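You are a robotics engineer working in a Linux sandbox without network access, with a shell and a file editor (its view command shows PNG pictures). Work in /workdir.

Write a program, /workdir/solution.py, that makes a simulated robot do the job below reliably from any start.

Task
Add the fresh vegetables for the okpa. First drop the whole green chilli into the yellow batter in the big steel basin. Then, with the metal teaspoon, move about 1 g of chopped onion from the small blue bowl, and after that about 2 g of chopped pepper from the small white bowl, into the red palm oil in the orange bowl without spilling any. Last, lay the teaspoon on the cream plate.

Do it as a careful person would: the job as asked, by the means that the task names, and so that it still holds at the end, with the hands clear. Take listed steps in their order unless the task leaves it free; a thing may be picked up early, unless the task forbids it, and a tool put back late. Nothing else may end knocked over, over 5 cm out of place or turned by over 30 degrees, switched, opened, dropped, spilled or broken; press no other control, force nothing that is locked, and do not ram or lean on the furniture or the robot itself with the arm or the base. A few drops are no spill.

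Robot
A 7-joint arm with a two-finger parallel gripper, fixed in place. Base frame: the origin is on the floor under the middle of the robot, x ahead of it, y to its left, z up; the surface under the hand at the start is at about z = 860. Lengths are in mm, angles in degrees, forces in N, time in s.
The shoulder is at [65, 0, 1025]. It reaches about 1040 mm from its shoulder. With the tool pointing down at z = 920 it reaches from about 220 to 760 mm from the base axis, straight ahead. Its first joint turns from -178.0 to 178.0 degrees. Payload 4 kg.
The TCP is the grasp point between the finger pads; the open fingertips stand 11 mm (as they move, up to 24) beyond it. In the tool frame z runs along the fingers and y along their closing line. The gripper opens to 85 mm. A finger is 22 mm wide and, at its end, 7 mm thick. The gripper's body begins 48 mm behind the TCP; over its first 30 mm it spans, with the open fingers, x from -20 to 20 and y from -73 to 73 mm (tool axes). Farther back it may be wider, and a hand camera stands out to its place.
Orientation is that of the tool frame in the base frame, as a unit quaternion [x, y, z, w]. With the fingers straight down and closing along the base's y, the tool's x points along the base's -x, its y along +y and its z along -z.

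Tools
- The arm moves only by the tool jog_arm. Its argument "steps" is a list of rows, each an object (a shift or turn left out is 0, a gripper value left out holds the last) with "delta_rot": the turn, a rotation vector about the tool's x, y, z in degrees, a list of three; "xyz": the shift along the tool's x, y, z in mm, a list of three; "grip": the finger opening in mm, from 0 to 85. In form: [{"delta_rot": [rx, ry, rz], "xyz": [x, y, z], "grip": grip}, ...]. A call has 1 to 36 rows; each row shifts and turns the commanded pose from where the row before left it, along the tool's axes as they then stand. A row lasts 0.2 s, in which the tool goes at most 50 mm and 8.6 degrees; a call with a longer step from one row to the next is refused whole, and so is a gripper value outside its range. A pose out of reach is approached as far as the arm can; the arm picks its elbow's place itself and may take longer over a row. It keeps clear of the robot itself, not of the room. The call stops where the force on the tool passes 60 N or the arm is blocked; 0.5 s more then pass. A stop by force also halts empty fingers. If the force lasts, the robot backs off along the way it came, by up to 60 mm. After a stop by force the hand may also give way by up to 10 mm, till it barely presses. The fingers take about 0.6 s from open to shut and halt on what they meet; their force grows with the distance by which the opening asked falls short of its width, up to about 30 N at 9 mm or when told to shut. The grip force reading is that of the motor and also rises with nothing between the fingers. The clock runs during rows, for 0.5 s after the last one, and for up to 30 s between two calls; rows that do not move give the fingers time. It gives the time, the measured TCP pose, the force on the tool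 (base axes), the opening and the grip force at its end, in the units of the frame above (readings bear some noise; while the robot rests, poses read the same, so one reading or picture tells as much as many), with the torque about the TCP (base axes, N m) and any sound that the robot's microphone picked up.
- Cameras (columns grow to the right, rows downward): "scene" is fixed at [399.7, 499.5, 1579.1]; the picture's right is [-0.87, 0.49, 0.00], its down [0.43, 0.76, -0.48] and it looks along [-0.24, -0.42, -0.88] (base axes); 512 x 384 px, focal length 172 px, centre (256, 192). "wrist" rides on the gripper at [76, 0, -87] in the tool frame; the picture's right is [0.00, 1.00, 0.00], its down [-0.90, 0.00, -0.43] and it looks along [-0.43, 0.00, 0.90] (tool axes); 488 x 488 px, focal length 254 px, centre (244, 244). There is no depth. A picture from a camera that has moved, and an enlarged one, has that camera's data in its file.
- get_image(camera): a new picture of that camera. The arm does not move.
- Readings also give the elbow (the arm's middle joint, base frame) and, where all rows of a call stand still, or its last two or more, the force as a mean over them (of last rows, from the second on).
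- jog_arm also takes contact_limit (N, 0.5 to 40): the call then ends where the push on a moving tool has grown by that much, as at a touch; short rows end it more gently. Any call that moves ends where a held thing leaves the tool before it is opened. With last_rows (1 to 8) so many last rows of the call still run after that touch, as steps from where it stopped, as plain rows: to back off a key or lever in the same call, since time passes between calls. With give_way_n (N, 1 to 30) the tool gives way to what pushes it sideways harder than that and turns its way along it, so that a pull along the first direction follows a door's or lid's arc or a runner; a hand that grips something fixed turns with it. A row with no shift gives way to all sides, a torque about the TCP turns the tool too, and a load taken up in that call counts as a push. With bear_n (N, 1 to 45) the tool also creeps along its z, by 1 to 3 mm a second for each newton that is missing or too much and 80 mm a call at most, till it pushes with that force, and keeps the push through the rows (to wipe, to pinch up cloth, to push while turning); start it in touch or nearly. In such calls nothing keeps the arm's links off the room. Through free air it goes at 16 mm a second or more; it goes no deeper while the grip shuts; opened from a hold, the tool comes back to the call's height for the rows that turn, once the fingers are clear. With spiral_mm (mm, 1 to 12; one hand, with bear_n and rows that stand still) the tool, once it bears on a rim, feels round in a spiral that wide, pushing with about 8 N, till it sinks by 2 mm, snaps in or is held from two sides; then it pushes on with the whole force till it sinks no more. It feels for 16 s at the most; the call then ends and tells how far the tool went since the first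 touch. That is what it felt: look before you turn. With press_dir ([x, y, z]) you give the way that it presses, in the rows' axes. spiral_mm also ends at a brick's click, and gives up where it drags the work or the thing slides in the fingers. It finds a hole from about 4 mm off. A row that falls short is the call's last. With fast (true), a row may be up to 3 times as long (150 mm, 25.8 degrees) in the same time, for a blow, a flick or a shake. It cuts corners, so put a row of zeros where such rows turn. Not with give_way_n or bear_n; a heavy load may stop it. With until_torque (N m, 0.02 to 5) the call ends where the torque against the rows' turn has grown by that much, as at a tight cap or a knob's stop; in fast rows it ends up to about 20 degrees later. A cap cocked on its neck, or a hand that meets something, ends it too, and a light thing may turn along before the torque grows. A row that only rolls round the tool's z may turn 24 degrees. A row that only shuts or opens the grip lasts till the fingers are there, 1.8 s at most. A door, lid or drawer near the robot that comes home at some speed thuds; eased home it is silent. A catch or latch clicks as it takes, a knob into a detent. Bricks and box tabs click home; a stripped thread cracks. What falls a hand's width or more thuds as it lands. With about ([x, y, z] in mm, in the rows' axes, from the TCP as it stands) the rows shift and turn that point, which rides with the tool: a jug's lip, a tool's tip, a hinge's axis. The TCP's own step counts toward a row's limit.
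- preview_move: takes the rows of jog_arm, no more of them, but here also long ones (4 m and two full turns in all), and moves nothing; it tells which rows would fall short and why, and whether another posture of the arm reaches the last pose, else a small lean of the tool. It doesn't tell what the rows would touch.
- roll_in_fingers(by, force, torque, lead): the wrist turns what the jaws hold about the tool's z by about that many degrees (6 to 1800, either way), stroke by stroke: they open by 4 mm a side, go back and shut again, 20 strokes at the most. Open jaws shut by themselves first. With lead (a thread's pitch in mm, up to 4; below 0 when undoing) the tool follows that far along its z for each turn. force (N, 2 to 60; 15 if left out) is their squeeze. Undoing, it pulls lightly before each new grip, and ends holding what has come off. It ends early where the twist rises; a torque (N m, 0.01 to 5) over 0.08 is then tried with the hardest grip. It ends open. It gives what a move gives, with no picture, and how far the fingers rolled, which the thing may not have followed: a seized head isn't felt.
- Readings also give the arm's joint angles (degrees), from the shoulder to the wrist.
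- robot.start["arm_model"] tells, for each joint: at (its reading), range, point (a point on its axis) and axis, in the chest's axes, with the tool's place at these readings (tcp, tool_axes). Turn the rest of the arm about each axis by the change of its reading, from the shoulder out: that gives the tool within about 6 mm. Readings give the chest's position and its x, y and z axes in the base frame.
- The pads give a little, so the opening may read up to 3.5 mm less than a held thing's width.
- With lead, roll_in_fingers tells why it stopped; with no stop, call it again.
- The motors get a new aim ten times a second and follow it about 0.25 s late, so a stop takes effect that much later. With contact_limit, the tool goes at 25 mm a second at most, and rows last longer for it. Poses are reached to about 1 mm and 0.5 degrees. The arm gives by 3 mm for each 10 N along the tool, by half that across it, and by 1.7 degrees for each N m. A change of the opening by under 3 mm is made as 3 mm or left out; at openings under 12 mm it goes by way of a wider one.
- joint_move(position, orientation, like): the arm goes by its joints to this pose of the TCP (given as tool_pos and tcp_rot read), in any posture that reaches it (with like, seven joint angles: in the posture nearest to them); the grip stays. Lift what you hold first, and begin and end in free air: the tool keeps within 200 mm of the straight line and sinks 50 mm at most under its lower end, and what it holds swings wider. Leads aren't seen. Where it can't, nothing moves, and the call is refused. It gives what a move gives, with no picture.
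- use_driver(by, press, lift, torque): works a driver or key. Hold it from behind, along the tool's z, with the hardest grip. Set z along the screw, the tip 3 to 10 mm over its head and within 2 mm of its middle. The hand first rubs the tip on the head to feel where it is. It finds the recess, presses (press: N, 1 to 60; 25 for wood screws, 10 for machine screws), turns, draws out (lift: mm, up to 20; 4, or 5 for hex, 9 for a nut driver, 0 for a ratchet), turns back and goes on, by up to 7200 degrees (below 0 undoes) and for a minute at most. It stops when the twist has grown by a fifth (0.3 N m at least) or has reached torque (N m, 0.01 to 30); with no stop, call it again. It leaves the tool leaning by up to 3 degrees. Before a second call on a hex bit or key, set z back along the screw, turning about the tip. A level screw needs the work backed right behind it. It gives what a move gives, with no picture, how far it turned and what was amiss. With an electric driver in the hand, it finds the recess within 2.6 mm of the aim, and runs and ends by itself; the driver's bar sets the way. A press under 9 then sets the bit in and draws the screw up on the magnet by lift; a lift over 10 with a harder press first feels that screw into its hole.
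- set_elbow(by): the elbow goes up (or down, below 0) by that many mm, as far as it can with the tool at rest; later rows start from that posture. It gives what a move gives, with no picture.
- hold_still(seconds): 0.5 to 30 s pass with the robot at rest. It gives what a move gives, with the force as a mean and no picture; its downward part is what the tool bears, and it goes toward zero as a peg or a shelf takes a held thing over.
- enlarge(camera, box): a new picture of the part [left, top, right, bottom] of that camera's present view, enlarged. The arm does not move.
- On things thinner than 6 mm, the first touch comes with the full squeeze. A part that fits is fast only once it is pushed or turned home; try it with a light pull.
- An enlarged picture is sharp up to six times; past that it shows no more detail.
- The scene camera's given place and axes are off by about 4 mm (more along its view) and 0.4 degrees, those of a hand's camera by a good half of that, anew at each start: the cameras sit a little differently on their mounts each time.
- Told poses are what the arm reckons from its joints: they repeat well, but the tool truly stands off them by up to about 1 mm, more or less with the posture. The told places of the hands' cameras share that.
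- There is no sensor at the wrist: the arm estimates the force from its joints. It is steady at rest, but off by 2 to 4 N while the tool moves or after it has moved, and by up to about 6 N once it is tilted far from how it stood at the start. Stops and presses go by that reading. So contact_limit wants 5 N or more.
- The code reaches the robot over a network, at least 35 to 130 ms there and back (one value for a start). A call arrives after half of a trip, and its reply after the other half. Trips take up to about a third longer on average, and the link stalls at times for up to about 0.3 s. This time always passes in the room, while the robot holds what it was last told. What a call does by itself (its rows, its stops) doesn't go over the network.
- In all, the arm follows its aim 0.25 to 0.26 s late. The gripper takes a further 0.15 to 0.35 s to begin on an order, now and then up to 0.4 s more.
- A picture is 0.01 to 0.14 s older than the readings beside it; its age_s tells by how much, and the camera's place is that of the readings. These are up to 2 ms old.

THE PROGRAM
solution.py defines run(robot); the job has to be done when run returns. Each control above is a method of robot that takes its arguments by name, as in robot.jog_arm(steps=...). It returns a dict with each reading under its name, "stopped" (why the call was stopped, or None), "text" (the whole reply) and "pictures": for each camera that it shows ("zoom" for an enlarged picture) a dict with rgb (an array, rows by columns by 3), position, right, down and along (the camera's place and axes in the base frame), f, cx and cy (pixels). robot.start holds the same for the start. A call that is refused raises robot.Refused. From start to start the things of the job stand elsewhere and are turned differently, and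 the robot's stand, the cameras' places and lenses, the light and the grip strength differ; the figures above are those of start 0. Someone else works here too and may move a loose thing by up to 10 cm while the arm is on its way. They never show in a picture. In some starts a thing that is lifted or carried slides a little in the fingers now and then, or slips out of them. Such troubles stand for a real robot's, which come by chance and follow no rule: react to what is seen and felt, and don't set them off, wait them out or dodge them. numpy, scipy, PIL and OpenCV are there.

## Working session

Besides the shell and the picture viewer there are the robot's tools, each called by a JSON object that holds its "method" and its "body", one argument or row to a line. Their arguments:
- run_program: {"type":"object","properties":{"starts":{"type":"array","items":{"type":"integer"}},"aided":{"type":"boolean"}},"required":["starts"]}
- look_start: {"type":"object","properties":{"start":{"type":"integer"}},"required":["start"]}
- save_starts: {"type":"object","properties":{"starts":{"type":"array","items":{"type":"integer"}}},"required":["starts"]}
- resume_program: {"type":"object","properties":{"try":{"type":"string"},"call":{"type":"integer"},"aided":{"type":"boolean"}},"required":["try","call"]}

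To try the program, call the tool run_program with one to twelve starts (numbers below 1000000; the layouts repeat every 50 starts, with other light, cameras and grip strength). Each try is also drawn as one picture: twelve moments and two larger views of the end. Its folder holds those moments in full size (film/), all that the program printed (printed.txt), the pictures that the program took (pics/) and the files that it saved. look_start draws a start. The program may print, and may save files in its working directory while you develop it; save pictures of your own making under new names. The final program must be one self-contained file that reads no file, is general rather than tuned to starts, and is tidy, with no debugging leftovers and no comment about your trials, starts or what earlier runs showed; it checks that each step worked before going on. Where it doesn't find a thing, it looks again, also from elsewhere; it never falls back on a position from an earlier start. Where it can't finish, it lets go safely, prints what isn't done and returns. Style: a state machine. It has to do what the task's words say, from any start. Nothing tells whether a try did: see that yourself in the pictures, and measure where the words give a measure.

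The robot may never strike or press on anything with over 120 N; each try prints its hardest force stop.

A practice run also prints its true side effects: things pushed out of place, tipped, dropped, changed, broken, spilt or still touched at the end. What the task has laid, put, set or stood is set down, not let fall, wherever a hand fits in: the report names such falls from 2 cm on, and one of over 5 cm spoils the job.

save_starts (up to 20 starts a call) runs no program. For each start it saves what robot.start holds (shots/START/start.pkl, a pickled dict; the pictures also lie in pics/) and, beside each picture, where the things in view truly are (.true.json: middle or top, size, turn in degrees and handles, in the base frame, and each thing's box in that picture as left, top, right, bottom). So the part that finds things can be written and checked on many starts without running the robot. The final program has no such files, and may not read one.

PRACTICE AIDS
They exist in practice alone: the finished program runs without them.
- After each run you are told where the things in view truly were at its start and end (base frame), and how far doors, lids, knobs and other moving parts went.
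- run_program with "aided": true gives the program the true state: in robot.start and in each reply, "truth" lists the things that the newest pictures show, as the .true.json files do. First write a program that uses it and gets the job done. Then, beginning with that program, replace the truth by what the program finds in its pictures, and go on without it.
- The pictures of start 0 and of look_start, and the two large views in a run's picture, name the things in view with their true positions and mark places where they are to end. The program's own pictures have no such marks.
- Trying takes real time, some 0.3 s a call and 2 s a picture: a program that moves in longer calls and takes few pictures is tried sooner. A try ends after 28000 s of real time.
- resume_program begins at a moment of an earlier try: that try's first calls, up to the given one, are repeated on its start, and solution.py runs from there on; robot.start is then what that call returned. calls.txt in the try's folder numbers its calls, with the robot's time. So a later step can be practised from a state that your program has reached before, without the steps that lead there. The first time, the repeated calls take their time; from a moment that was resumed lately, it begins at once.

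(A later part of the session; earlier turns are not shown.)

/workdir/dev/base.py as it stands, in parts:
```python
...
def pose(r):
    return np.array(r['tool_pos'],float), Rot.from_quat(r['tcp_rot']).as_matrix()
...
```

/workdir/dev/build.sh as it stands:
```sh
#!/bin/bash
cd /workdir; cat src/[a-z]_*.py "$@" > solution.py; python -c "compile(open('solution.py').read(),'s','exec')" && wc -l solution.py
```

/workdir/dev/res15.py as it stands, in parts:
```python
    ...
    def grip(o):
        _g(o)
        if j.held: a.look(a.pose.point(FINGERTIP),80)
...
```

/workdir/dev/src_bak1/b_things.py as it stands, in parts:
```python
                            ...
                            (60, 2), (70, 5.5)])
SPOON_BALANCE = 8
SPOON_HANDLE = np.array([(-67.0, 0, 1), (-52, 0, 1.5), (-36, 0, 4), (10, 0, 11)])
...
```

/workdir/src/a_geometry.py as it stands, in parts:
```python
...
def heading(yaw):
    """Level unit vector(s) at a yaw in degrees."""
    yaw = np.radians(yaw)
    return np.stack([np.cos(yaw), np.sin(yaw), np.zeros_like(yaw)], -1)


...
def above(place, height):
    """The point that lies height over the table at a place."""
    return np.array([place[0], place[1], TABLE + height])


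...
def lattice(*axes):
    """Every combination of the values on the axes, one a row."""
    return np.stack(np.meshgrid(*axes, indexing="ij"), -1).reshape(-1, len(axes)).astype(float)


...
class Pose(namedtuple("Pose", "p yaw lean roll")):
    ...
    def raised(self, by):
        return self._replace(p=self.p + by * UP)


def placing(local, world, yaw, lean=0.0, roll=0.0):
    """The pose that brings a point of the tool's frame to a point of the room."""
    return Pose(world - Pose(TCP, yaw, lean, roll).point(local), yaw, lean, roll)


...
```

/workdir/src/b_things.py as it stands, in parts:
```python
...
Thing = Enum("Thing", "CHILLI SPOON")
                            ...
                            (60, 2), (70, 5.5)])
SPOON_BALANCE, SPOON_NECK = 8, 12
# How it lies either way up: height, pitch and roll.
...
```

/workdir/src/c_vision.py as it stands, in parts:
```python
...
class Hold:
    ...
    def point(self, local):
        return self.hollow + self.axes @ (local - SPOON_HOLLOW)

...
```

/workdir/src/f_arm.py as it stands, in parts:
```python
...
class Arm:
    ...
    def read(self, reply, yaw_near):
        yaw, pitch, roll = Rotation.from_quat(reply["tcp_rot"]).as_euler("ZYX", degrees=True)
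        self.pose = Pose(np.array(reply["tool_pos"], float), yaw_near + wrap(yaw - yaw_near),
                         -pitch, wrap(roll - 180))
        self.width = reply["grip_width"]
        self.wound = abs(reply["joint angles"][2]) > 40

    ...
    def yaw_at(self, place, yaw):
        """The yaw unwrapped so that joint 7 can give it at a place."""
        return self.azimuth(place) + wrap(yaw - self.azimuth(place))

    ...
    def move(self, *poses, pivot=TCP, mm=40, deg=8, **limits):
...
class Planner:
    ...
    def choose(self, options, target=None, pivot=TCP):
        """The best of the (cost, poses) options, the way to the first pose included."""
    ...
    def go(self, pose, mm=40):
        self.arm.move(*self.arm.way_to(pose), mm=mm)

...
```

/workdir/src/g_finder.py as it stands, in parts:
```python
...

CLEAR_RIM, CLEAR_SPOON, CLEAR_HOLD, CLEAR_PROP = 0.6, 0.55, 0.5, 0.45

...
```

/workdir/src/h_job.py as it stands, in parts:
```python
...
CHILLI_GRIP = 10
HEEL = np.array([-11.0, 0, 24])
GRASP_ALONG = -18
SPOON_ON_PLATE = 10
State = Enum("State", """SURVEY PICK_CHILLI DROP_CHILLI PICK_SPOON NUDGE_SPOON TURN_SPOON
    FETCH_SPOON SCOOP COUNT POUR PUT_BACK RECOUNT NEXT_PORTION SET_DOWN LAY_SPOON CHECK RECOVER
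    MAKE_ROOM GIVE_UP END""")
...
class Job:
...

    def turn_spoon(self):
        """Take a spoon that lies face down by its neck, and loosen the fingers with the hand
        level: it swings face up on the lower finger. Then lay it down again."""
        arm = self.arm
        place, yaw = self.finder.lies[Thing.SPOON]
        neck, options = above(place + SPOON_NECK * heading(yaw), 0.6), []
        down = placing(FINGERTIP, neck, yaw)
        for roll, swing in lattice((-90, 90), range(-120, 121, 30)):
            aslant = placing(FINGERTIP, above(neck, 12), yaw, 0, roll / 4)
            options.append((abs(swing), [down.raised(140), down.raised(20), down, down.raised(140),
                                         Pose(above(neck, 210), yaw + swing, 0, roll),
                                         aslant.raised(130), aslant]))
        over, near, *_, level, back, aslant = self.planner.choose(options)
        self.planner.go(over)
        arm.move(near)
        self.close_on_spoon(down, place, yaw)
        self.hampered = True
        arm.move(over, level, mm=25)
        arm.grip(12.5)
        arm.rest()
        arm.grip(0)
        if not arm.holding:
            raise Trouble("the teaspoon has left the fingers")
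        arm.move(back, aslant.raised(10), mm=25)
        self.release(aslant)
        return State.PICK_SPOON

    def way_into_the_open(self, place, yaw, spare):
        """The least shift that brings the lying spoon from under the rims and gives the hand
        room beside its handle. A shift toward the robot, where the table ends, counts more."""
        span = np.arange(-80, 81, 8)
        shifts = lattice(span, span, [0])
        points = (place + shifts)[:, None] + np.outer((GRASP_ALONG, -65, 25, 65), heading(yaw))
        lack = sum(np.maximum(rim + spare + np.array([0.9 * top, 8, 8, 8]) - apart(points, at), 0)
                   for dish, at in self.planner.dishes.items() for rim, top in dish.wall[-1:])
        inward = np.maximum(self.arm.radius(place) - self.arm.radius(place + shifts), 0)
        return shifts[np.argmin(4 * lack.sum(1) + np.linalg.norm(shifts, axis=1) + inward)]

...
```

```bash
cd /workdir; cat src/c_vision.py src/d_counter.py; head -c 900 src/i_weights.py
```

```text
# ---------------------------------------------------------------- seeing

CAMERA = np.array([76.0, 0, -87])
Mount = namedtuple("Mount", "place axes")


def edge_tensor(rgb):
    """Each pixel's edge direction as a vector at twice its angle, of length 1 if it is clear."""
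    image = cv2.GaussianBlur(np.sqrt(rgb.astype(np.float32) + 6), (0, 0), 0.8)
    image -= 0.5 * cv2.GaussianBlur(image, (0, 0), 4)
    gx, gy = (cv2.Sobel(image, -1, *order) / 8 for order in ((1, 0), (0, 1)))
    xx, yy, xy = (gx * gx).mean(-1), (gy * gy).mean(-1), (gx * gy).mean(-1)
    weight = np.sqrt((xx + yy) / (xx + yy + 0.03)) / (xx + yy + 0.003)
    return np.dstack([yy - xx, -2 * xy]) * weight[..., None]


class View:
    """A picture with its camera's geometry. That of the wrist camera follows from the tool's
    pose and the camera's mount, and the hand hides the foot of its picture."""

    def __init__(self, picture, pose=None, mount=None):
        self.rgb = np.ascontiguousarray(picture["rgb"])
        self.f = picture["f"]
        self.centre = np.array([picture["cx"], picture["cy"]])
        self.size = np.array(self.rgb.shape[1::-1], float)
        self.pose = pose
        if pose is None:
            self.eye = np.array(picture["position"], float)
            self.axes = np.array([picture[key] for key in ("right", "down", "along")], float)
        else:
            self.eye, self.axes = pose.point(mount.place), mount.axes @ pose.axes.T
            self.size[1] = min(self.size[1], self.centre[1] + 0.1 * self.f)
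        smooth = cv2.GaussianBlur(self.rgb.astype(np.float32), (0, 0), 0.7)
        self.hsv = cv2.cvtColor(smooth, cv2.COLOR_RGB2HSV)
        self.tensors = {}

    def pixels(self, points):
        local = (points - self.eye) @ self.axes.T
        return self.centre + self.f * local[..., :2] / np.maximum(local[..., 2:], 1e-3)

    def rays(self, pixels):
        rays = np.c_[pixels - self.centre, np.full(len(pixels), self.f)] @ self.axes
        return rays / np.linalg.norm(rays, axis=1, keepdims=True)

    def sees(self, points):
        pixels = self.pixels(points)
        return np.all((pixels > 1) & (pixels < self.size - 1), -1)

    def hides(self, points, dishes):
        """Which of the points on the table lie behind the rim of a dish."""
        rise = (self.eye - points) / (self.eye - points)[:, 2:]
        return np.any([apart(points + top * rise, place) < rim
                       for dish, place in dishes.items() for rim, top in dish.wall[-1:]], 0)

    def scale(self, point):
        """Pixels to the mm at a point."""
        return self.f / np.linalg.norm(point - self.eye)

    def sample(self, image, points):
        grid = (self.pixels(points) - 0.5).astype(np.float32)
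        return np.concatenate([cv2.remap(image, grid[i:i + 30000], None, cv2.INTER_LINEAR)
                               for i in range(0, len(grid), 30000)])

    def tinted(self, tint):
        hue, saturation, value = np.moveaxis(self.hsv, -1, 0)
        return (ramp(abs(wrap(hue - tint.hue)), 1.3 * tint.spread, 0.7 * tint.spread)
                * ramp(saturation, tint.saturation - 0.07, tint.saturation + 0.07)
                * ramp(value, 15, 35))

    def edges(self, points, ways, blur):
        """How well an edge runs through each point along its way, from -1 to 1."""
        blur = max(0.7, round(blur, 1))
        if blur not in self.tensors:
            self.tensors[blur] = cv2.GaussianBlur(edge_tensor(self.rgb), (0, 0), blur)
        way = self.pixels(points + ways) - self.pixels(points)
        dx, dy = way[..., 0], way[..., 1]
        tensor = self.sample(self.tensors[blur], points)
        return ((tensor[..., 0] * (dx * dx - dy * dy) + tensor[..., 1] * 2 * dx * dy)
                / (dx * dx + dy * dy + 1e-9))


def climb(score, start, steps):
    """The nearby parameters at which score, which takes them in rows, is highest."""
    simplex = start + np.vstack([0 * np.array(steps), np.diag(steps)])
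    best = minimize(lambda q: -score(q[None])[0], start, method="Nelder-Mead",
                    options=dict(initial_simplex=simplex, xatol=0.03, fatol=1e-4))
    return best.x, -best.fun


def fit_mount(picture, pose):
    """The wrist camera's place and axes on the tool, by the faces of the wide open fingers."""
    view = View(picture)
    corners = np.array([(11, 44.4, -26), (11, 44.4, 8.3), (11, 49.3, 8.3), (11, 49.3, -26)])
    sides = np.roll(corners, -1, 0) - corners
    points = np.vstack([corners + part * sides for part in np.linspace(0.15, 0.85, 8)])
    ways = np.tile(np.sign(sides), (8, 1))
    points, ways = (np.vstack([part, part * (1, -1, 1)]) for part in (points, ways))

    def score(q, blur):
        seen = view.eye + (points - q[:, None]) @ pose.axes.T
        return view.edges(seen, ways @ pose.axes.T, blur).mean(1)

    span = np.arange(-6, 6.1, 0.6)
    tries = CAMERA + lattice(span, span, 1.5 * span)
    place, quality = climb(lambda q: score(q, 0.7), tries[np.argmax(score(tries, 1))], (0.5,) * 3)
    return Mount(place if quality > 0.5 else CAMERA, view.axes @ pose.axes)


def dish_likeness(view, dish, places):
    """How much the colours at each place look like the dish, and how much of it is in view."""
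    (rim, top), (fill, level) = dish.wall[-1], dish.fill
    radii, heights = np.array(dish.wall).T
    side = 0.86 * rim
    rings = (circle(side, np.interp(side, radii, heights), 16),
             np.vstack([circle(0.75 * fill, level, 10), circle(0.35 * fill, level, 4)]),
             circle(rim + 12, top, 16))
    rings = [places[:, None] + ring for ring in rings]
    seen = [view.sees(ring) for ring in rings]
    value = np.ascontiguousarray(view.hsv[..., 2])
    ground = np.where(seen[2], view.sample(value, rings[2]), np.inf)
    ground = np.sort(ground, 1)[np.arange(len(places)), seen[2].sum(1) // 3][:, None]

    def share(tint, k):
        if tint is PALE:
            dull = ramp(view.hsv[..., 1], 0.42, 0.3)
            match = ramp(view.sample(value, rings[k]) / (ground + 3), 1.25, 1.8) \
                * view.sample(dull, rings[k])
        else:
            match = view.sample(view.tinted(tint), rings[k])
        return (match * seen[k]).sum(1) / np.maximum(seen[k].sum(1), 1)

    likeness = (share(dish.wall_tint, 0) * np.sqrt(share(dish.fill_tint, 1))
                * (1 - share(dish.wall_tint, 2)))
    return likeness, np.min([part.mean(1) for part in seen], 0)


def dish_places(views, dish, places, count=1):
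    """The places that look most like the dish in all the views together, with their scores."""
    total, weight = np.zeros(len(places)), np.full(len(places), 0.1)
    for view in views:
        near = view.sees(places + 20 * UP)
        if near.any():
            likeness, seen = dish_likeness(view, dish, places[near])
            total[near] += likeness * seen ** 2
            weight[near] += seen ** 2
    score, found = total / weight, []
    for _ in range(count):
        best = np.argmax(score)
        found.append((places[best], score[best]))
        score = np.where(apart(places, places[best]) < 100, 0, score)
    return found


def fit_rim(view, dish, place):
    """The dish's place from the edge of its rim, and how well that edge shows."""
    rim, top = dish.wall[-1]
    spokes = circle(1, 0, 120)
    spokes = spokes[view.sees(place + top * UP + rim * spokes)]
    if len(spokes) < 50:
        return place, 0.0
    ways = np.cross(UP, spokes)

    def score(q, blur):
        points = (place + top * UP + (q * (1, 1, 0))[:, None]
                  + (rim + np.clip(q[:, 2], -2.5, 2.5))[:, None, None] * spokes)
        return view.edges(points, ways, blur * view.scale(place)).mean(1)

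    span = np.linspace(-0.3, 0.3, 25) * rim
    tries = lattice(span, span, (-1.5, 1))
    q = tries[np.argmax(score(tries, rim / 57))]
    q, quality = climb(lambda q: score(q, 0.5), q, (1, 1, 1))
    return place + q * (1, 1, 0), quality


def find_dish(views, dish, places):
    """The dish's place by its colours and its rim, and how well the rim shows."""
    fits = [(likeness, *fit_rim(view, dish, place))
            for place, likeness in dish_places(views, dish, places, 2) for view in views]
    return max(fits, key=lambda fit: fit[0] + fit[2])[1:]


def find_chillies(view):
    """Each green patch of the chilli's shape, as (misfit, place, yaw)."""
    mask = (view.tinted(GREEN) > 0.3).astype(np.uint8)
    mask = cv2.morphologyEx(mask, cv2.MORPH_CLOSE, np.ones((3, 3)))
    count, labels, stats, _ = cv2.connectedComponentsWithStats(mask)
    found = []
    for label in range(1, count):
        if stats[label, cv2.CC_STAT_AREA] < 12:
            continue
        rays = view.rays(np.argwhere(labels == label)[:, ::-1] + 0.5)
        if rays[:, 2].max() > -0.3:
            continue
        points = view.eye + rays * (TABLE + CHILLI_HEIGHT - view.eye[2]) / rays[:, 2:]
        spread, axes = np.linalg.eigh(np.cov(points[:, :2].T))
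        width, length = 3.5 * np.sqrt(np.maximum(spread, 1e-3))
        hue = np.median(view.hsv[labels == label, 0])
        misfit = np.linalg.norm([np.log(length / 61) / 0.35, np.log(width / 16) / 0.7,
                                 (hue - 99) / 25])
        if misfit < 1:
            found.append((misfit, above(points.mean(0), 0), bearing(axes[:, 1])))
    return found


def spoon_score(view, outline, origins, axes, blur):
    """How well the spoon's outline shows, for each of its poses."""
    points, ways = (np.einsum("nij,kj->nki", axes, part) for part in outline)
    return view.edges(origins[:, None] + points, ways, blur * view.scale(origins[0])).mean(1)


def spoon_guesses(view, places, count):
    """Places and yaws, in the area of the given places, where the spoon may lie."""
    places = places[view.sees(places)]
    if not len(places):
        return []
    cell = 2.0
    xs, ys = (np.arange(low - 80, high + 80, cell)
              for low, high in zip(places.min(0)[:2], places.max(0)[:2]))
    ground = lattice(xs, ys, [places[0, 2] + 9]).reshape(len(xs), len(ys), 3)
    plan, seen = view.sample(view.rgb, ground), view.sees(ground)
    light = np.log(plan.min(-1).astype(np.float32) + 20)
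    shine = np.clip(light - cv2.GaussianBlur(light, (0, 0), 9), -0.3, 0.3)
    layers = np.dstack([cv2.GaussianBlur(edge_tensor(plan), (0, 0), 0.7), shine])
    layers = cv2.split(layers * cv2.erode(seen.astype(np.float32), np.ones((7, 7)))[..., None])
    points, ways = spoon_outline(2)
    flanks = points + 7 * np.sign(points) * (0, 1, 0)
    best, yaws = np.full(seen.shape, -1.0), np.zeros(seen.shape)
    for yaw in np.arange(0, 360, 5.0):
        edge, flank, middle = (tuple(np.rint(p @ turn(yaw).T / cell + 40).astype(int).T[:2])
                               for p in (points, flanks, points * (1, 0.4, 1)))
        twice = heading(2 * (90 - yaw - bearing(ways)))
        stamp = np.zeros((81, 81, 3), np.float32)
        np.add.at(stamp, edge, twice)
        np.add.at(stamp, flank, -0.5 * twice)
        np.add.at(stamp, middle, (0, 0, 0.5))
        score = sum(cv2.filter2D(layer, -1, part) for layer, part in zip(layers, cv2.split(stamp)))
        yaws[score > best] = yaw
        best = np.maximum(best, score)
    guesses = []
    for _ in range(count):
        at = np.unravel_index(np.argmax(best), best.shape)
        guesses.append((ground[at] - 9 * UP, yaws[at]))
        best[apart(ground, ground[at]) < 15] = -1
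    return guesses


def fit_spoon(view, place, yaw, span=4, side=FACE_UP):
    """The lying spoon's place, yaw and roll near a guess, and how well its outline shows."""
    outline, (height, pitch, roll) = spoon_outline(2), side

    def score(q, blur):
        return spoon_score(view, outline, place + height * UP + q[:, :3] * (1, 1, 0),
                           turn(yaw + q[:, 2], pitch, roll + q[:, 3]), blur) - (q[:, 3] / 40) ** 4

    shifts = np.arange(-span, span + 0.1, 1.0)
    tries = lattice(shifts, shifts, np.arange(-6, 6.1, 1.0), (-10, 0, 10))
    scores = np.concatenate([score(part, 0.5) for part in np.array_split(tries, len(shifts))])
    q, quality = max((climb(lambda q: score(q, 0.3), q, (0.7, 0.7, 0.7, 6))
                      for q in tries[np.argsort(-scores)[:3]]), key=lambda fit: fit[1])
    return place + q[:3] * (1, 1, 0), yaw + q[2], q[3], quality


def find_spoons(view, places):
    """Each metal spoon that may lie at one of the places, as (misfit, place, yaw)."""
    found = []
    for guess in spoon_guesses(view, places, 4):
        place, yaw, _, quality = fit_spoon(view, *guess)
        spine = place + (SPOON_EDGE * (1, 0, 1)) @ turn(yaw).T
        plastic = view.sample(view.tinted(PINK), spine[None]).mean() > 0.5
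        if quality > 0.48 and not plastic:
            found.append((1 - quality, place, yaw))
    return found


def find_propped_spoon(views, place, dishes):
    """The spoon in, on or against a dish near a place, as its place, yaw, pitch and roll in one
    row, and how well it shows. Its handle counts most, for its hollow may be buried."""
    points, ways = spoon_outline(1.5)
    kept = (points[:, 0] < 25) | (np.arange(len(points)) % 3 == 0)
    outline = points[kept], ways[kept]

    def score(q, blur):
        axes = turn(*q[:, 3:].T)
        return np.mean([spoon_score(view, outline, q[:, :3], axes, blur) for view in views], 0)

    span = np.arange(-112, 113, 3.5)
    places, tries = above(place, 0) + lattice(span, span, [0]), []
    for yaw in range(0, 360 * bool(views), 4):
        heights, pitches = resting(places, yaw, dishes)
        q = np.c_[places + np.outer(heights, UP), np.full(len(places), yaw), pitches, 0 * pitches]
        q = q[heights > 2]
        if len(q):
            scores = score(q, 1.4)
            tries += [(scores[k], *q[k]) for k in np.argsort(-scores)[:3]]
    fits = [climb(lambda q: score(q, 0.4) - (q[:, 5] / 60) ** 2, np.array(q), (1, 1, 3, 1, 2, 8))
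            for _, *q in sorted(tries)[-16:]]
    return max(fits, key=lambda fit: fit[1], default=(None, 0))


class Hold:
    """How the spoon sits in the fingers: the place of its hollow in the tool's frame, the
    tool's lean at which it lies level, its skew and its roll. Rows of these give many holds."""

    def __init__(self, values):
        self.values = np.asarray(values, float)
        self.hollow, self.lean, skew, self.roll = self.values[..., :3], *self.values.T[3:]
        self.axes = np.swapaxes(turn(0, -self.lean, 180), -1, -2) @ turn(skew, 0, self.roll)
        self.tip = self.point(SPOON_TIP)

    def point(self, local):
        return self.hollow + self.axes @ (local - SPOON_HOLLOW)

    @property
    def pinch(self):
        """Where the handle passes between the pads, in the tool's frame."""
        back, front = self.point(SPOON_HANDLE[2]), self.point(SPOON_HANDLE[3])
        return back + (front - back) * back[..., :1] / (back - front)[..., :1]


def fit_hold(view, hold, reach):
    """The hold within reach mm of an earlier one, and how well the spoon's outline shows."""
    outline = spoon_outline(1.5)

    def score(q, blur):
        holds = Hold(q)
        origins = view.pose.p + holds.point(TCP) @ view.pose.axes.T
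        side, depth = holds.pinch.T[1:]
        change = (((q - hold.values) / (3, 6, 4, 3, 6, 20)) ** 2).sum(1)
        doubt = ((side / 2) ** 2 + ((depth - 15) / 7) ** 4 + (q[:, 4] / 8) ** 2
                 + 2 * change / (1 + change))
        return spoon_score(view, outline, origins, view.pose.axes @ holds.axes, blur) - doubt / 50

    x, y, z, lean, _, roll = hold.values
    tries = lattice(x + np.arange(-reach, reach + 1, 1.5), y + np.arange(-3, 4, 1.5),
                    z + np.arange(-reach, reach + 1, 3), lean + np.arange(-reach, reach + 1, 3))
    tries = np.c_[tries, -np.degrees(tries[:, 1] / tries[:, 0]), np.full(len(tries), roll)]
    tries = tries[abs(Hold(tries).pinch[:, 2] - 14) < 10]
    tries = [hold.values, *tries[np.argsort(-score(tries, 0.8))[:3]]]
    fits = [climb(lambda q: score(q, 0.3), q, (0.7, 0.7, 2, 2, 1, 8)) for q in tries]
    q, quality = max(fits, key=lambda fit: fit[1])
    return Hold(q), quality


# ---------------------------------------------------------------- counting pieces

class PieceCounter:
    """Counts the chopped pieces on the spoon. They overlap and mirror in the steel, so a small
    convolutional net turns a plan of the spoon's hollow into a map of their density."""

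    # Kernel size, channels in and out, and stride. Each kernel's weights end with its bias.
    LAYERS = ((5, 4, 12, 2), (3, 12, 20, 2), (3, 20, 20, 1), (3, 20, 20, 2), (3, 20, 20, 1),
              (3, 20, 16, 1), (1, 16, 1, 1))
    # Ellipses over the hollow, the tip and the neck: place along the spoon and half axes.
    PARTS = ((48, 25.5, 17.5), (70, 9.5, 13), (26, 6.5, 9))
    FRONT_ROWS = 6

    def __init__(self):
        numbers = np.frombuffer(base64.b85decode("".join(WEIGHTS.split())), np.int8)
        ends = np.cumsum([(size * size * ins + 1) * outs for size, ins, outs, _ in self.LAYERS])
        self.weights = [step * part.reshape(-1, layer[2]) for step, part, layer
                        in zip(WEIGHT_STEPS, np.split(numbers, ends), self.LAYERS)]
        self.plan = lattice(np.arange(80.875, 21, -0.25), np.arange(19.875, -20, -0.25),
                            [SPOON_HOLLOW[2]]).reshape(240, 160, 3)
        along, across, _ = cv2.split(cv2.resize(self.plan, (80, 120)))
        self.mask = ramp(np.min([np.hypot((along - at) / a, across / b)
                                 for at, a, b in self.PARTS], 0), 1.06, 0.98)

    def density(self, plan):
        red, green, blue = cv2.split(np.log(plan.astype(np.float32) + 12))
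        light = 0.6 * red + 0.2 * green + 0.2 * blue
        x = np.dstack([np.tanh(7 * (light - cv2.GaussianBlur(light, (0, 0), 2.5))),
                       1.5 * (light - np.average(light, weights=self.mask)),
                       1.5 * (red - green), 2 * (blue - green)]) * self.mask[..., None]
        for weights, (size, ins, outs, stride) in zip(self.weights, self.LAYERS):
            padded = np.pad(x, ((size // 2,), (size // 2,), (0,)))
            patches = sliding_window_view(padded, (size, size, ins))[::stride, ::stride]
            y = patches.reshape(*patches.shape[:2], -1) @ weights[:-1] + weights[-1]
            y = np.maximum(y, 0) if outs > 1 else y
            x = x + y if (ins, stride) == (outs, 1) else y
        return x

    def count(self, view, hold):
        """How many pieces are on the spoon, and how many of them on its front."""
        smooth, maps = cv2.GaussianBlur(view.rgb, (0, 0), 0.6), []
        for shift, side in lattice((-1, 0, 1), (-1, 1)):
            local = self.plan * (1, side, 1) + (shift, shift, 0) - SPOON_HOLLOW
            points = view.pose.p + (hold.hollow + local @ hold.axes.T) @ view.pose.axes.T
            maps.append(self.density(cv2.resize(view.sample(smooth, points), (80, 120))))
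        density = np.mean(maps, 0)
        return density.sum(), density[:self.FRONT_ROWS].sum()


# ---------------------------------------------------------------- the counter's weights

WEIGHT_STEPS = (0.00708, 0.0271, 0.0127, 0.0124, 0.0136, 0.0208, 0.000208)
WEIGHTS = """
@c9HO{RRR71^fB~{2&GXCjSou3i<>0@$CovCjB=R4F~W3=?(|}3I7rz3=i@I-3k3b0tWQ)`v>|A{{#vY7XAwc2JQg;`|lL|B-$+=
{Q}+j@Cpg*{Pi0)1rq5774yvr0{!y*_y+O`3iJB@7W@MZ1oZ~~3JMkgAH5nB?E=&G_x26q`S%nd^cCt05%JCS{s0607X<nR81MM<
81(=N3;PTE3>F>&BFhd1=mXpN0qh6n|N09B+Y{^x`5YSg{QCa`0RZ~_9_<kF9{2?Y`vMUG0RkZaAo>IQ`~&j;5Cj782>tx%&k^<m
wFL_w0`30!2K590;uilL1pEX7{QUs`>fZbP0O~du5dZN7@Eiv675^7E6Z``P1T8$l`ReZM1Lq<7`VA7|@c;Y&_Wc9?|K0-v=*S!u
{sYz$^cM*0`}ikG7WD%5ZQmr41^Nf~*zP9!8R`k&`2he6<p2l-3=atd-LnA>;|t9W_3{qy`1~3y4fqH0AjZqy{0tBH_XQCF4dn3k
{{Z<7?+pM53nmBw^RMmy+6CPP3EmU+1^5I6?gIq()+^Ep{0adA6aM`E`~LI+4*dKE1q=cL{SguQ2k-0n?g8}x9Q6wS5B2fr(Fyzk
$@AmM1n~a=0R993<_!1v@Cp3`0RRU9^4;|V=HMR;BL4>i^dJQK3IrP@5$y^GBsDUj^$7y~F39}#{1gw{*bM&y3G@B~0OIolro{*c
5D54l^A`mH`1
```

```bash
cd /workdir; cat dev/res15.py dev/harness.py dev/hooks.py; ls runs | tail -5; tail -30 runs/113*/printed.txt
```

```text
_fs=fit_spoon
def fit_spoon(*a):
    r=_fs(*a); print('q%.2f'%r[-1],end=' '); return r
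def run(robot):
    j=make_job(robot,31,'111_start81',341,108,[54,0,30,12,0,0]); j.homes[Thing.SPOON]=np.array([329,-140,860.]),108
    a=j.arm; _g=a.grip
    def grip(o):
        _g(o)
        if j.held: a.look(a.pose.point(FINGERTIP),80)
    a.grip=grip
    st=State.RECOVER
    while st is not State.SCOOP and st is not State.GIVE_UP:
        if a.wound and st in FROM_AFAR: a.straighten()
        try: st=getattr(j,st.name.lower())()
        except Trouble as t: print(t); st=REMEDIES.get(type(t),State.RECOVER)
        j.visits[st]+=1; print('\n',st.name,j.finder.lies[Thing.SPOON][0].round(),SPY.truth['teaspoon']['tilt'] if 'teaspoon' in SPY.truth else '',end='; ')
        if sum(j.visits.values())>9: break
import glob as _g
def make_job(robot,START,RUN,CALL,YAW,hold):
    global SPY
    SPY=_Spy(robot); np.set_printoptions(suppress=True,linewidth=150)
    j=Job.__new__(Job); a=j.arm=Arm.__new__(Arm); a.robot=SPY; a.opening=0; st=_pk.load(open('/workdir/shots/%d/start.pkl'%START,'rb'))
    a.shoulder=np.array(st["arm_model"]["point"][0])*(1,1,0)+st["chest position"]; a.lens=st["pictures"]["wrist"]; a.mount=Mount(*_pk.load(open('/workdir/runs/'+RUN+'/mount.pkl','rb'))); a.read(robot.start,YAW)
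    _A=globals()['Arm']; globals()['Arm']=lambda r:a; Job.__init__(j,SPY); globals()['Arm']=_A
    T={}
    for n in range(1,CALL+1):
        try: d=_pk.load(open('/workdir/runs/%s/v%03d.pkl'%(RUN,n),'rb'))
        except OSError: continue
        for t in d['truth'] or []: T[t['name']]=t
    for d in DISHES: j.planner.dishes[d]=above(T[d.name]['centre'],0)
    j.chilli_added=True; j.held=Thing.SPOON; j.hold_clear=True; j.planner.carry(Hold(hold)); j.source=BLUE_BOWL; j.yaw=YAW
    return j


# ================= dev hooks
import pickle as _pk, time as _time
_LOG=open('log.txt','w')
def log(*a): print(*a,file=_LOG,flush=True)
class _Spy:
    def __init__(s,robot):
        s._r=robot; s.start=robot.start; s.Refused=robot.Refused; s.n=0; s.truth={}; s.last=robot.start; s.tag=''; s._t(robot.start)
    def _t(s,r):
        for t in r.get('truth') or []: s.truth[t['name']]=t
    def jog_arm(s,**k):
        r=s._r.jog_arm(**k); s.n+=1; s.last=r
        y,p,ro=Rotation.from_quat(r['tcp_rot']).as_euler('ZYX',degrees=True)
        log('  #%d t%.1f rows %d'%(s.n,r['t'],len(k['steps'])),np.round(r['tool_pos']).astype(int),'%d %d %d'%(y,-p,wrap(ro-180)),'F',np.round(r['contact_force']).astype(int),'w',r['grip_width'],'j',np.round(r['joint angles']).astype(int)[[0,1,2,6]],r['stopped'] or '',[x for x in r if 'reach' in x or 'sound' in x or 'heard' in x] or '')
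        return r
    def joint_move(s,**k):
        r=s._r.joint_move(**k); s.n+=1; s.last=r; log('  #%d joint_move t%.1f'%(s.n,r['t']),np.round(r['joint angles']).astype(int),r['stopped']); return r
    def hold_still(s,**k):
        r=s._r.hold_still(**k); s.n+=1; s.last=r; return r
    def preview_move(s,**k):
        r=s._r.preview_move(**k); s.n+=1
        if 'would fall short' in r: log('  #%d preview short'%s.n)
        return r
    def _pic(s,r):
        s.n+=1; s._t(r); pic=dict(list(r['pictures'].values())[0]); pic.pop('rgb')
        _pk.dump(dict(pic=pic,truth=r.get('truth'),p=s.last['tool_pos'],q=s.last['tcp_rot'],tag=s.tag),open('v%03d.pkl'%s.n,'wb'))
        log('  #%d picture'%s.n); return r
    def get_image(s,**k): return s._pic(s._r.get_image(**k))
    def enlarge(s,**k): return s._pic(s._r.enlarge(**k))
    def __getattr__(s,n): return getattr(s._r,n)
111_start82
111_start83
111_start84
112_start81
113_start81

 FETCH_SPOON [ 327. -136.  860.] 176; q0.32 q0.35 q0.66 q0.36 q0.49 q0.43 q0.69 q0.30 q0.28 q0.32 q0.41 q0.40 q0.44 q0.36 q0.36 q0.30 q0.40 q0.32 q0.66 q0.61 
 PICK_SPOON [ 318. -166.  860.] 176; q0.68 q0.63 q0.61 q0.52 q0.68 q0.47 
 TURN_SPOON [ 318. -166.  860.] 176; the teaspoon has left the fingers

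 RECOVER [ 318. -166.  860.] 176; 
 FETCH_SPOON [ 338. -147.  860.] 176; q0.13 q0.14 q0.47 q0.40 q0.51 q0.42 q0.55 q0.33 q0.35 q0.32 q0.37 q0.45 q0.40 q0.19 q0.38 q0.20 q0.25 q0.31 q0.55 q0.55 
 PICK_SPOON [ 345. -240.  860.] 176; q0.55 q0.54 
 NUDGE_SPOON [ 345. -240.  860.] 176; 
 PICK_SPOON [ 321. -248.  860.] 176; q0.54 q0.55 q0.57 q0.32 q0.34 q0.30 q0.58 q0.41 q0.33 q0.31 q0.62 q0.48 q0.45 q0.47 q0.66 q0.31 q0.36 q0.28 q0.54 q0.53 q0.65 q0.45 q0.40 q0.41 q0.60 q0.31 q0.31 q0.31 q0.39 q0.52 q0.44 q0.40 q0.45 q0.52 q0.41 q0.37 q0.55 q0.47 q0.37 q0.40 q0.29 q0.37 q0.23 q0.27 q0.56 q0.54 q0.45 q0.52 q0.35 q0.37 q0.46 q0.38 q0.40 q0.33 q0.30 q0.38 q0.55 q0.54 q0.21 q0.21 q0.60 q0.43 q0.44 q0.41 q0.60 q0.36 q0.23 q0.37 q0.43 q0.50 q0.55 q0.50 q0.54 q0.28 q0.31 q0.35 q0.50 q0.45 q0.46 q0.54 q0.44 q0.56 q0.31 q0.32 q0.34 q0.38 q0.40 q0.30 q0.43 q0.35 q0.19 q0.40 q0.40 q0.33 q0.29 q0.38 q0.55 q0.55 q0.27 q0.29 q0.31 q0.30 the teaspoon was not found

 GIVE_UP [ 321. -248.  860.] 176; 
```

```bash
cd /workdir; python - <<'E'
import re
s=open('src/h_job.py').read()
a=s.index('    def turn_spoon(self):'); b=s.index('    def way_into_the_open')
s=s[:a]+'''    def turn_spoon(self):
        """Roll a spoon that lies face down over on the table: take its handle with the hand
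        tilted to one side, and let go with the hand tilted to the other."""
        arm = self.arm
        place, yaw = self.finder.lies[Thing.SPOON]
        handle, options = above(place - 52 * heading(yaw), 17), []
        for end, side, first, last in lattice((0, 180), (-1, 1), (52, 44), (52, 44, 30)):
            take, leave = (placing(PINCH, handle, arm.yaw_at(place, yaw + end), 0, side * tilt)
                           for tilt in (first, -last))
            before, after = (pose._replace(p=pose.point((0, 0, -35))) for pose in (take, leave))
            options.append((end / 90 - first - last, [
                before.raised(110), before, take, take.raised(6), leave.raised(6), leave, after,
                after.raised(110)]))
        over, before, take, *rolling, after, away = self.planner.choose(options, None, PINCH)
        arm.grip(15)
        self.planner.go(over)
        arm.move(before)
        arm.move(take, contact_limit=15)
        arm.grip(0)
        arm.move(*rolling, pivot=PINCH, deg=5)
        arm.grip(15)
        arm.move(after, away, mm=20)
        return State.PICK_SPOON

'''+s[b:]
s=s.replace('HEEL = np.array([-11.0, 0, 24])\n','HEEL, PINCH = np.array([-11.0, 0, 24]), np.array([0.0, 0, 18])\n')
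open('src/h_job.py','w').write(s)
s=open('src/b_things.py').read()
s=s.replace('SPOON_BALANCE, SPOON_NECK = 8, 12','SPOON_BALANCE = 8')
open('src/b_things.py','w').write(s)
s=open('src/g_finder.py').read()
s=s.replace('CLEAR_PROP = 0.6, 0.55, 0.5, 0.45','CLEAR_PROP = 0.6, 0.51, 0.5, 0.45')
open('src/g_finder.py','w').write(s)
s=open('dev/res15.py').read()
s=s.replace("if j.held: a.look","if j.held or abs(a.pose.roll)>20: print('w',a.width); a.look")
open('dev/res15.py','w').write(s)
E
dev/build.sh dev/hooks.py dev/harness.py dev/res15.py
```

```text
1797 solution.py
```

{"method": "resume_program", "body": {
  "try": "111_start81",
  "call": 341,
  "aided": true
}}

```text
start 81: the program ran to its end; ended at 591 s after 80 calls; force stops 0; side effects: teaspoon is still touched; picture: runs/114_start81/film.png
truly, at the start (base frame, mm): chilli pepper middle [737.0, 127.0, 866.0], turned 138.0 degrees; steel basin middle [792.0, -86.0, 910.0], turned -6.0 degrees; teaspoon middle [348.0, -146.0, 867.0], turned 103.0 degrees; blue bowl middle [526.0, 196.0, 884.0], turned 119.0 degrees; orange bowl middle [500.0, -290.0, 893.0], turned -90.0 degrees; white bowl middle [519.0, -27.0, 884.0], turned 56.0 degrees; cream plate middle [314.0, -543.0, 879.0], turned 176.0 degrees; wooden stirring stick middle [380.0, 380.0, 866.0], turned -90.0 degrees
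truly, at the end (base frame, mm): steel basin middle [792.0, -86.0, 910.0], turned -6.0 degrees; teaspoon middle [315.0, -167.0, 987.0], turned 105.0 degrees; blue bowl middle [526.0, 196.0, 884.0], turned 119.0 degrees; orange bowl middle [500.0, -290.0, 893.0], turned -90.0 degrees; white bowl middle [519.0, -27.0, 884.0], turned 56.0 degrees; cream plate middle [314.0, -543.0, 879.0], turned 176.0 degrees

 FETCH_SPOON [ 327. -136.  860.] 176; q0.32 q0.36 q0.67 q0.39 q0.50 q0.46 q0.68 q0.27 q0.29 q0.33 q0.39 q0.37 q0.44 q0.38 q0.31 q0.36 q0.39 q0.32 q0.67 q0.62 
 PICK_SPOON [ 318. -166.  860.] 176; q0.69 q0.64 q0.62 q0.51 q0.64 q0.51 
 TURN_SPOON [ 317. -166.  860.] 176; w 3.1
w 14.7

 PICK_SPOON [ 317. -166.  860.] 18; q0.64 q0.64 q0.44 q0.59 q0.50 q0.59 q0.66 
 NUDGE_SPOON [ 316. -166.  860.] 18; 
 PICK_SPOON [ 316. -166.  860.] 18; q0.70 q0.65 q0.72 
 SCOOP [ 315. -167.  860.] 1;
```

View /workdir/runs/114_start81/film.png

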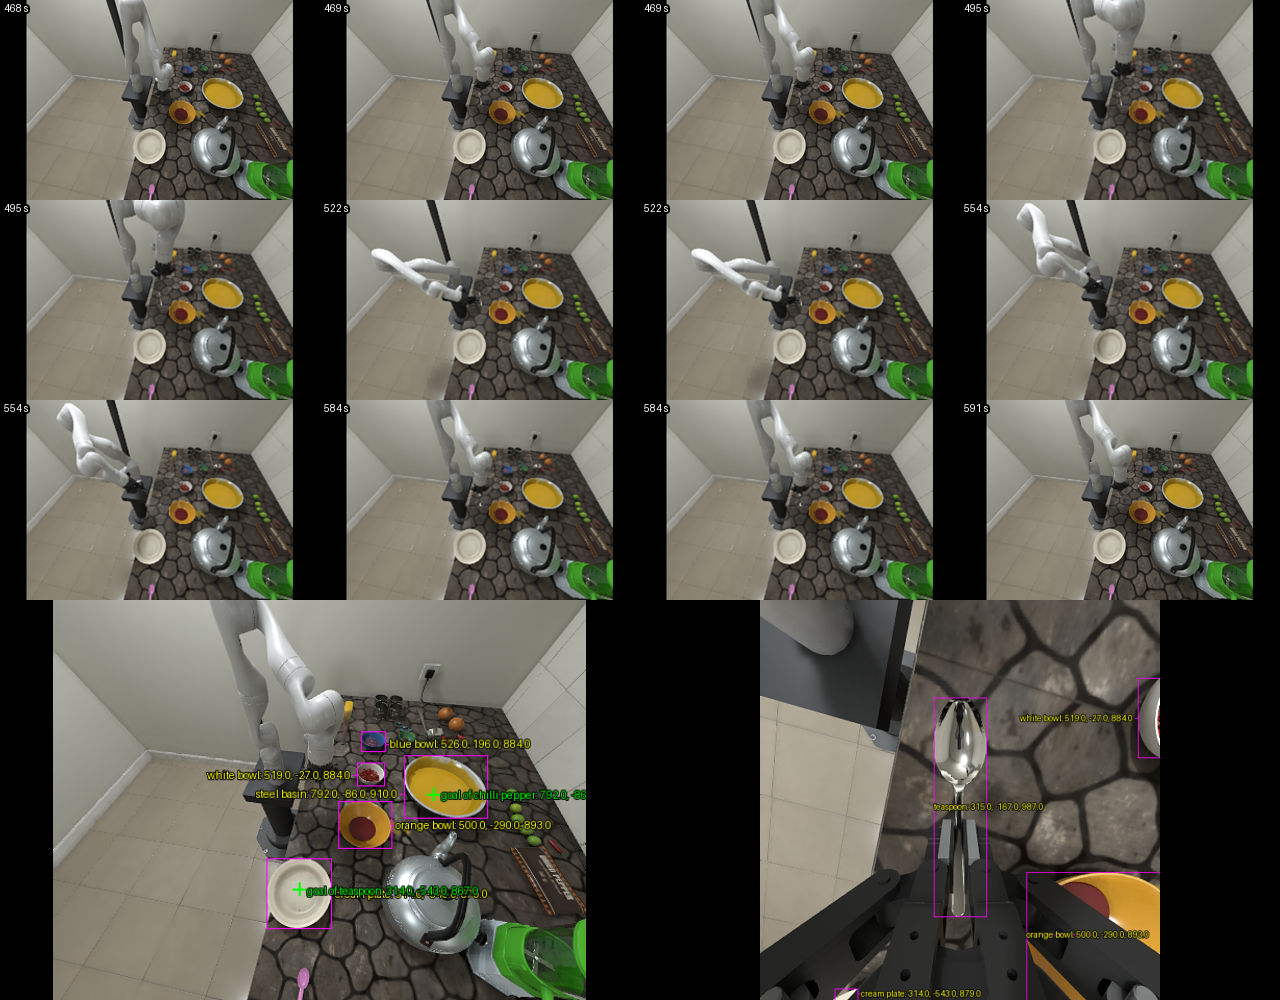

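```bash
cd /workdir; grep -v picture runs/114_start81/log.txt | sed -n 12,50p
```

```text
  #29 t506.1 rows 15 [ 420 -172 1072] 56 -15 22 F [1 1 0] w 18.9 j [-170  -46 -106  110]  
  #31 t508.6 rows 5 [ 421 -173 1080] 56 10 0 F [0 1 0] w 18.9 j [-166  -26 -103  120]  
  #32 joint_move t515.2 [-34  12  -1  88 -10  81  92] None
  #34 t516.4 rows 2 [ 421 -173 1080] 56 9 0 F [-1  1  0] w 14.7 j [-34  12  -1  92]  
  #35 t521.1 rows 15 [ 294 -229 1020] 108 0 -52 F [-1  2  1] w 14.7 j [ 30 -45  87 175]  
  #36 t522.4 rows 3 [ 294 -228  910] 108 0 -52 F [0 2 1] w 14.7 j [ 39 -62  99 164]  
  #37 t524.4 rows 1 [ 319 -221  887] 108 0 -51 F [0 1 1] w 14.7 j [ 46 -63 103 158]  
  #38 t525.8 rows 2 [ 320 -220  887] 108 0 -51 F [-1  1  0] w 3.1 j [ 46 -63 103 158]  
  #40 t530.9 rows 22 [ 346 -212  890] 107 0 43 F [1 3 2] w 3.1 j [138 -49 141  95]  
  #41 t532.2 rows 2 [ 346 -212  890] 107 0 44 F [0 4 0] w 14.7 j [138 -49 141  95]  
  #43 t534.6 rows 8 [ 368 -204 1026] 108 0 43 F [ 1  2 -1] w 14.7 j [139 -40 137 104]  
  #44 t537.6 rows 12 [ 394 -221 1079] 56 9 0 F [0 1 1] w 14.7 j [104 -16 138  91]  
  #45 joint_move t544.8 [-39  13   2  86 -10  82 100] None
  #46 t546.2 rows 2 [ 394 -220 1080] 56 9 0 F [ 0  0 -1] w 19.9 j [-39  13   2 100]  
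  #48 t548.5 rows 8 [ 334 -219 1170] 108 12 0 F [ 2  0 -2] w 19.9 j [-46  13  -3 150]  
  #51 t553.8 rows 6 [ 206 -247 1055] 117 4 -34 F [ 0  2 -1] w 19.9 j [-148   33  -88  176]  
  #54 t559.0 rows 15 [ 419 -180 1069] 56 -14 23 F [-1  0  0] w 19.9 j [-43  39 -47  55]  
  #57 t562.8 rows 10 [ 318 -178  977] 104 12 0 F [0 0 0] w 19.9 j [-93  32 -76 114]  
  #58 t563.8 rows 2 [ 318 -178  916] 104 12 0 F [0 0 0] w 19.9 j [-88  36 -70 111]  
  #60 t565.1 rows 2 [ 317 -178  977] 104 11 0 F [ 2  2 -2] w 19.9 j [-93  31 -76 115]  
  #62 t566.6 rows 2 [ 317 -177  977] 104 11 0 F [ 1  1 -1] w 0.0 j [-93  31 -76 115]  
  #63 t567.6 rows 2 [ 331 -219 1006] 104 6 0 F [ 0  2 -2] w 0.0 j [-93  29 -76 117]  
  #64 t568.9 rows 3 [ 329 -220  899] 104 5 0 F [-1  0  1] w 0.0 j [-86  36 -66 110]  
  #65 t570.1 rows 3 [ 330 -220  887] 104 5 0 F [-2  2  6] w 0.0 j [-85  37 -65 109]  
  #66 t571.9 rows 6 [ 331 -219 1006] 104 5 0 F [ 1  2 -1] w 0.0 j [-93  28 -75 118]  
  #67 t574.1 rows 7 [ 371 -253 1080] 51 10 0 F [ 0  2 -1] w 0.0 j [-88  23 -61  80]  
  #68 joint_move t577.6 [-46  13   1  86 -10  82  99] None
  #69 t579.0 rows 2 [ 371 -252 1080] 51 9 0 F [ 0  1 -2] w 19.9 j [-46  13   1  99]  
  #71 t581.3 rows 8 [ 330 -220 1170] 104 11 0 F [ 2  0 -1] w 19.9 j [-50  12  -6 147]  
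  #74 t584.1 rows 5 [ 317 -178  977] 105 12 0 F [0 2 0] w 19.9 j [-47  13  -8 148]  
  #75 t585.3 rows 2 [ 318 -179  916] 105 12 0 F [0 1 0] w 19.9 j [-48  18  -8 149]  
  #77 t587.4 rows 1 [ 318 -178  886] 105 11 0 F [ 0  0 -1] w 19.9 j [-47  21  -8 149]  
  #78 t588.8 rows 2 [ 318 -178  886] 105 11 0 F [0 1 0] w 6.7 j [-47  21  -8 149]  
  #79 t590.8 rows 7 [ 318 -178 1006] 105 11 0 F [ 1  1 -1] w 6.7 j [-48  11  -8 147]  
```

```bash
cd /workdir; python - <<'E'
s=open('src/h_job.py').read()
s=s.replace("lattice((0, 180), (-1, 1), (52, 44), (52, 44, 30))","lattice((0, 180), (-1, 1), (38,), (20,))")
s=s.replace("self.planner.choose(options, None, PINCH)","self.planner.choose(options, place, PINCH)")
open('src/h_job.py','w').write(s)
E
dev/build.sh dev/hooks.py dev/harness.py dev/res15.py
```

```text
1797 solution.py
```

{"method": "resume_program", "body": {
  "try": "111_start81",
  "call": 341,
  "aided": true
}}

```text
start 81: the program ran to its end; ended at 587 s after 97 calls; force stops 0; side effects: teaspoon is still touched; picture: runs/115_start81/film.png
truly, at the start (base frame, mm): chilli pepper middle [737.0, 127.0, 866.0], turned 138.0 degrees; steel basin middle [792.0, -86.0, 910.0], turned -6.0 degrees; teaspoon middle [348.0, -146.0, 867.0], turned 103.0 degrees; blue bowl middle [526.0, 196.0, 884.0], turned 119.0 degrees; orange bowl middle [500.0, -290.0, 893.0], turned -90.0 degrees; white bowl middle [519.0, -27.0, 884.0], turned 56.0 degrees; cream plate middle [314.0, -543.0, 879.0], turned 176.0 degrees; wooden stirring stick middle [380.0, 380.0, 866.0], turned -90.0 degrees
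truly, at the end (base frame, mm): steel basin middle [792.0, -86.0, 910.0], turned -6.0 degrees; teaspoon middle [347.0, -186.0, 987.0], turned 108.0 degrees; blue bowl middle [526.0, 196.0, 884.0], turned 119.0 degrees; orange bowl middle [500.0, -290.0, 893.0], turned -90.0 degrees; white bowl middle [519.0, -27.0, 884.0], turned 56.0 degrees; cream plate middle [314.0, -543.0, 879.0], turned 176.0 degrees

 FETCH_SPOON [ 327. -136.  860.] 13; q0.29 q0.32 q0.64 q0.50 q0.43 q0.37 q0.63 q0.28 q0.32 q0.27 q0.41 q0.36 q0.45 q0.45 q0.36 q0.39 q0.31 q0.67 q0.70 q0.69 
 PICK_SPOON [ 339. -162.  860.] 13; q0.72 q0.70 q0.52 q0.60 q0.39 q0.54 q0.69 
 NUDGE_SPOON [ 340. -161.  860.] 13; 
 PICK_SPOON [ 340. -161.  860.] 13; q0.69 q0.66 q0.72 stopped in row 7: the held thing left the tool; the commanded pose is now the measured one

 RECOVER [ 340. -161.  860.] 5; 
 FETCH_SPOON [ 342. -168.  860.] 5; q0.63 q0.66 
 PICK_SPOON [ 344. -187.  860.] 13; q0.72 q0.72 q0.57 q0.64 q0.37 q0.55 q0.71 
 NUDGE_SPOON [ 347. -186.  860.] 13; 
 PICK_SPOON [ 347. -186.  860.] 13; q0.72 q0.69 q0.73 
 SCOOP [ 347. -186.  860.] 1;
```

{"method": "resume_program", "body": {
  "try": "111_start81",
  "call": 341,
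  "aided": true
}}

```text
start 81: the program ran to its end; ended at 567 s after 66 calls; force stops 0; side effects: teaspoon is still touched; picture: runs/116_start81/film.png
truly, at the start (base frame, mm): chilli pepper middle [737.0, 127.0, 866.0], turned 138.0 degrees; steel basin middle [792.0, -86.0, 910.0], turned -6.0 degrees; teaspoon middle [348.0, -146.0, 867.0], turned 103.0 degrees; blue bowl middle [526.0, 196.0, 884.0], turned 119.0 degrees; orange bowl middle [500.0, -290.0, 893.0], turned -90.0 degrees; white bowl middle [519.0, -27.0, 884.0], turned 56.0 degrees; cream plate middle [314.0, -543.0, 879.0], turned 176.0 degrees; wooden stirring stick middle [380.0, 380.0, 866.0], turned -90.0 degrees
truly, at the end (base frame, mm): steel basin middle [792.0, -86.0, 910.0], turned -6.0 degrees; teaspoon middle [322.0, -165.0, 986.0], turned 104.0 degrees; blue bowl middle [526.0, 196.0, 884.0], turned 119.0 degrees; orange bowl middle [500.0, -290.0, 893.0], turned -90.0 degrees; white bowl middle [519.0, -27.0, 884.0], turned 56.0 degrees; cream plate middle [314.0, -543.0, 879.0], turned 176.0 degrees

 FETCH_SPOON [ 327. -136.  860.] 176; q0.32 q0.36 q0.64 q0.50 q0.37 q0.38 q0.68 q0.27 q0.32 q0.29 q0.44 q0.37 q0.45 q0.46 q0.40 q0.38 q0.31 q0.32 q0.66 q0.62 
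 PICK_SPOON [ 317. -166.  860.] 176; q0.69 q0.64 q0.61 q0.53 q0.64 q0.50 
 TURN_SPOON [ 318. -166.  860.] 176; w 3.6

 PICK_SPOON [ 318. -166.  860.] 141; q0.73 q0.67 q0.49 q0.62 q0.45 q0.60 q0.69 
 SCOOP [ 321. -164.  860.] 1;
```

```bash
cd /workdir; python - <<'E'
s=open('src/h_job.py').read()
s=s.replace("lattice((0, 180), (-1, 1), (38,), (20,))","lattice((0, 180), (-1, 1), (38, 44), (20, 30))")
s=s.replace("options.append((end / 90 - first - last, [","options.append((end / 90 - (first + last) / 4, [")
open('src/h_job.py','w').write(s)
E
awk 'length>100' src/*.py; dev/build.sh dev/hooks.py dev/trace.py; cat dev/story.sh; cat dev/trace.py
```

```text
1804 solution.py
#!/bin/bash
grep -E "^[A-Z]|pieces|stopped|stroke" runs/$1/log.txt | sed -E 's/ load .*//; s/^ +pieces (#[0-9]+) \[ *([-0-9.]+) +([-0-9.]+) *\].*/\1=\2\/\3/; s/^ +stroke (\S+) (\S+)/<\1@\2>/; s/^ +(#[0-9]+).*(stopped[^;]{0,50}).*/[\1 \2]/' | tr '\n' ' ' | python -c "
import sys,re
s=sys.stdin.read()
s=re.sub(r'SCOOP <(\S+)> COUNT #\d+=(\S+)/\S+ #(\d+)=(\S+)/(\S+)',lambda m:'%s:%.1f,%.1f%s'%(m[1],abs(float(m[2])),abs(float(m[4])),'h'*(float(m[5])>=.3))+('#'+m[3])*(abs(float(m[2])-float(m[4]))>.8),s)
s=re.sub(r' (POUR|PUT_BACK) RECOUNT #(\d+)=(\S+)/\S+',lambda m:'+-'[m[1]!='POUR']+('(left %s #%s)'%(m[3],m[2]))*(abs(float(m[3]))>.3),s)
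print(s.replace('SURVEY PICK_CHILLI DROP_CHILLI ','').replace('_SPOON','').replace('NEXT_PORTION','||').replace('SET_DOWN PICK','regrip'))"
_Job=Job
def _wrapfn(name,fmt):
    f=globals()[name]
    def g(*a,**k):
        r=f(*a,**k); log('    '+name,fmt(r,a)); return r
    globals()[name]=g
def _holdfmt(r,a):
    h,q=r; t=SPY.truth.get('teaspoon'); pose=a[0].pose; o=pose.point(h.point(np.array([0,0,7.])))
    ax=pose.axes@h.axes
    return '#%d %s q%.2f depth %.0f | err %s pitch %.0f/%s'%(SPY.n,np.round(h.values).astype(int),q,h.pinch[2],t and np.round((o-t['centre'])@pose.axes).astype(int),np.degrees(np.arcsin(-ax[2,0])),t and t['tilt'])
_wrapfn('fit_hold',_holdfmt)
_dit=Finder.dish_is_there
def _dit2(s,dish,view):
    p,q=fit_rim(view,dish,s.planner.dishes[dish]); t=SPY.truth.get(dish.name)
    log('    rim',dish.name,'%.2f'%q,t and np.round(p-t['centre'],1)[:2]); return _dit(s,dish,view)
Finder.dish_is_there=_dit2
for _s in State:
    _n=_s.name.lower()
    if hasattr(Job,_n):
        def _mk(n,f):
            def g(s):
                log(n.upper(),'load',s.load,list(s.added.values())); SPY.tag=n; return f(s)
            return g
        setattr(Job,_n,_mk(_n,getattr(Job,_n)))
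def run(robot):
    global SPY
    SPY=_Spy(robot); np.set_printoptions(suppress=True); j=Job(SPY); _pk.dump(tuple(j.arm.mount),open('mount.pkl','wb')); j.run()
_wrapfn('fit_spoon',lambda r,a:'r%.0f q%.2f'%r[2:]+(' err %s tilt %s'%(np.round(r[0]-SPY.truth['teaspoon']['centre'],1),SPY.truth['teaspoon']['tilt']) if 'teaspoon' in SPY.truth else ''))
_wrapfn('find_propped_spoon',lambda r,a:'%s q%.2f'%(None if r[0] is None else r[0].round(),r[1])+(' true %s %s %s'%tuple(SPY.truth['teaspoon'][k] for k in ('centre','yaw','tilt')) if 'teaspoon' in SPY.truth else ''))

_pos=Job.pieces_on_spoon
def _pos2(s):
    r=_pos(s); log('    pieces #%d'%SPY.n,np.round(r,2),s.planner.hold.values.round(2).tolist()); return r
Job.pieces_on_spoon=_pos2
_steer=Job.steer
def _steer2(s,dish,way,**k):
    if k=={'mm':14}: log('    stroke',round(way[0][0]-2),round(s.yaw))
    return _steer(s,dish,way,**k)
Job.steer=_steer2
```

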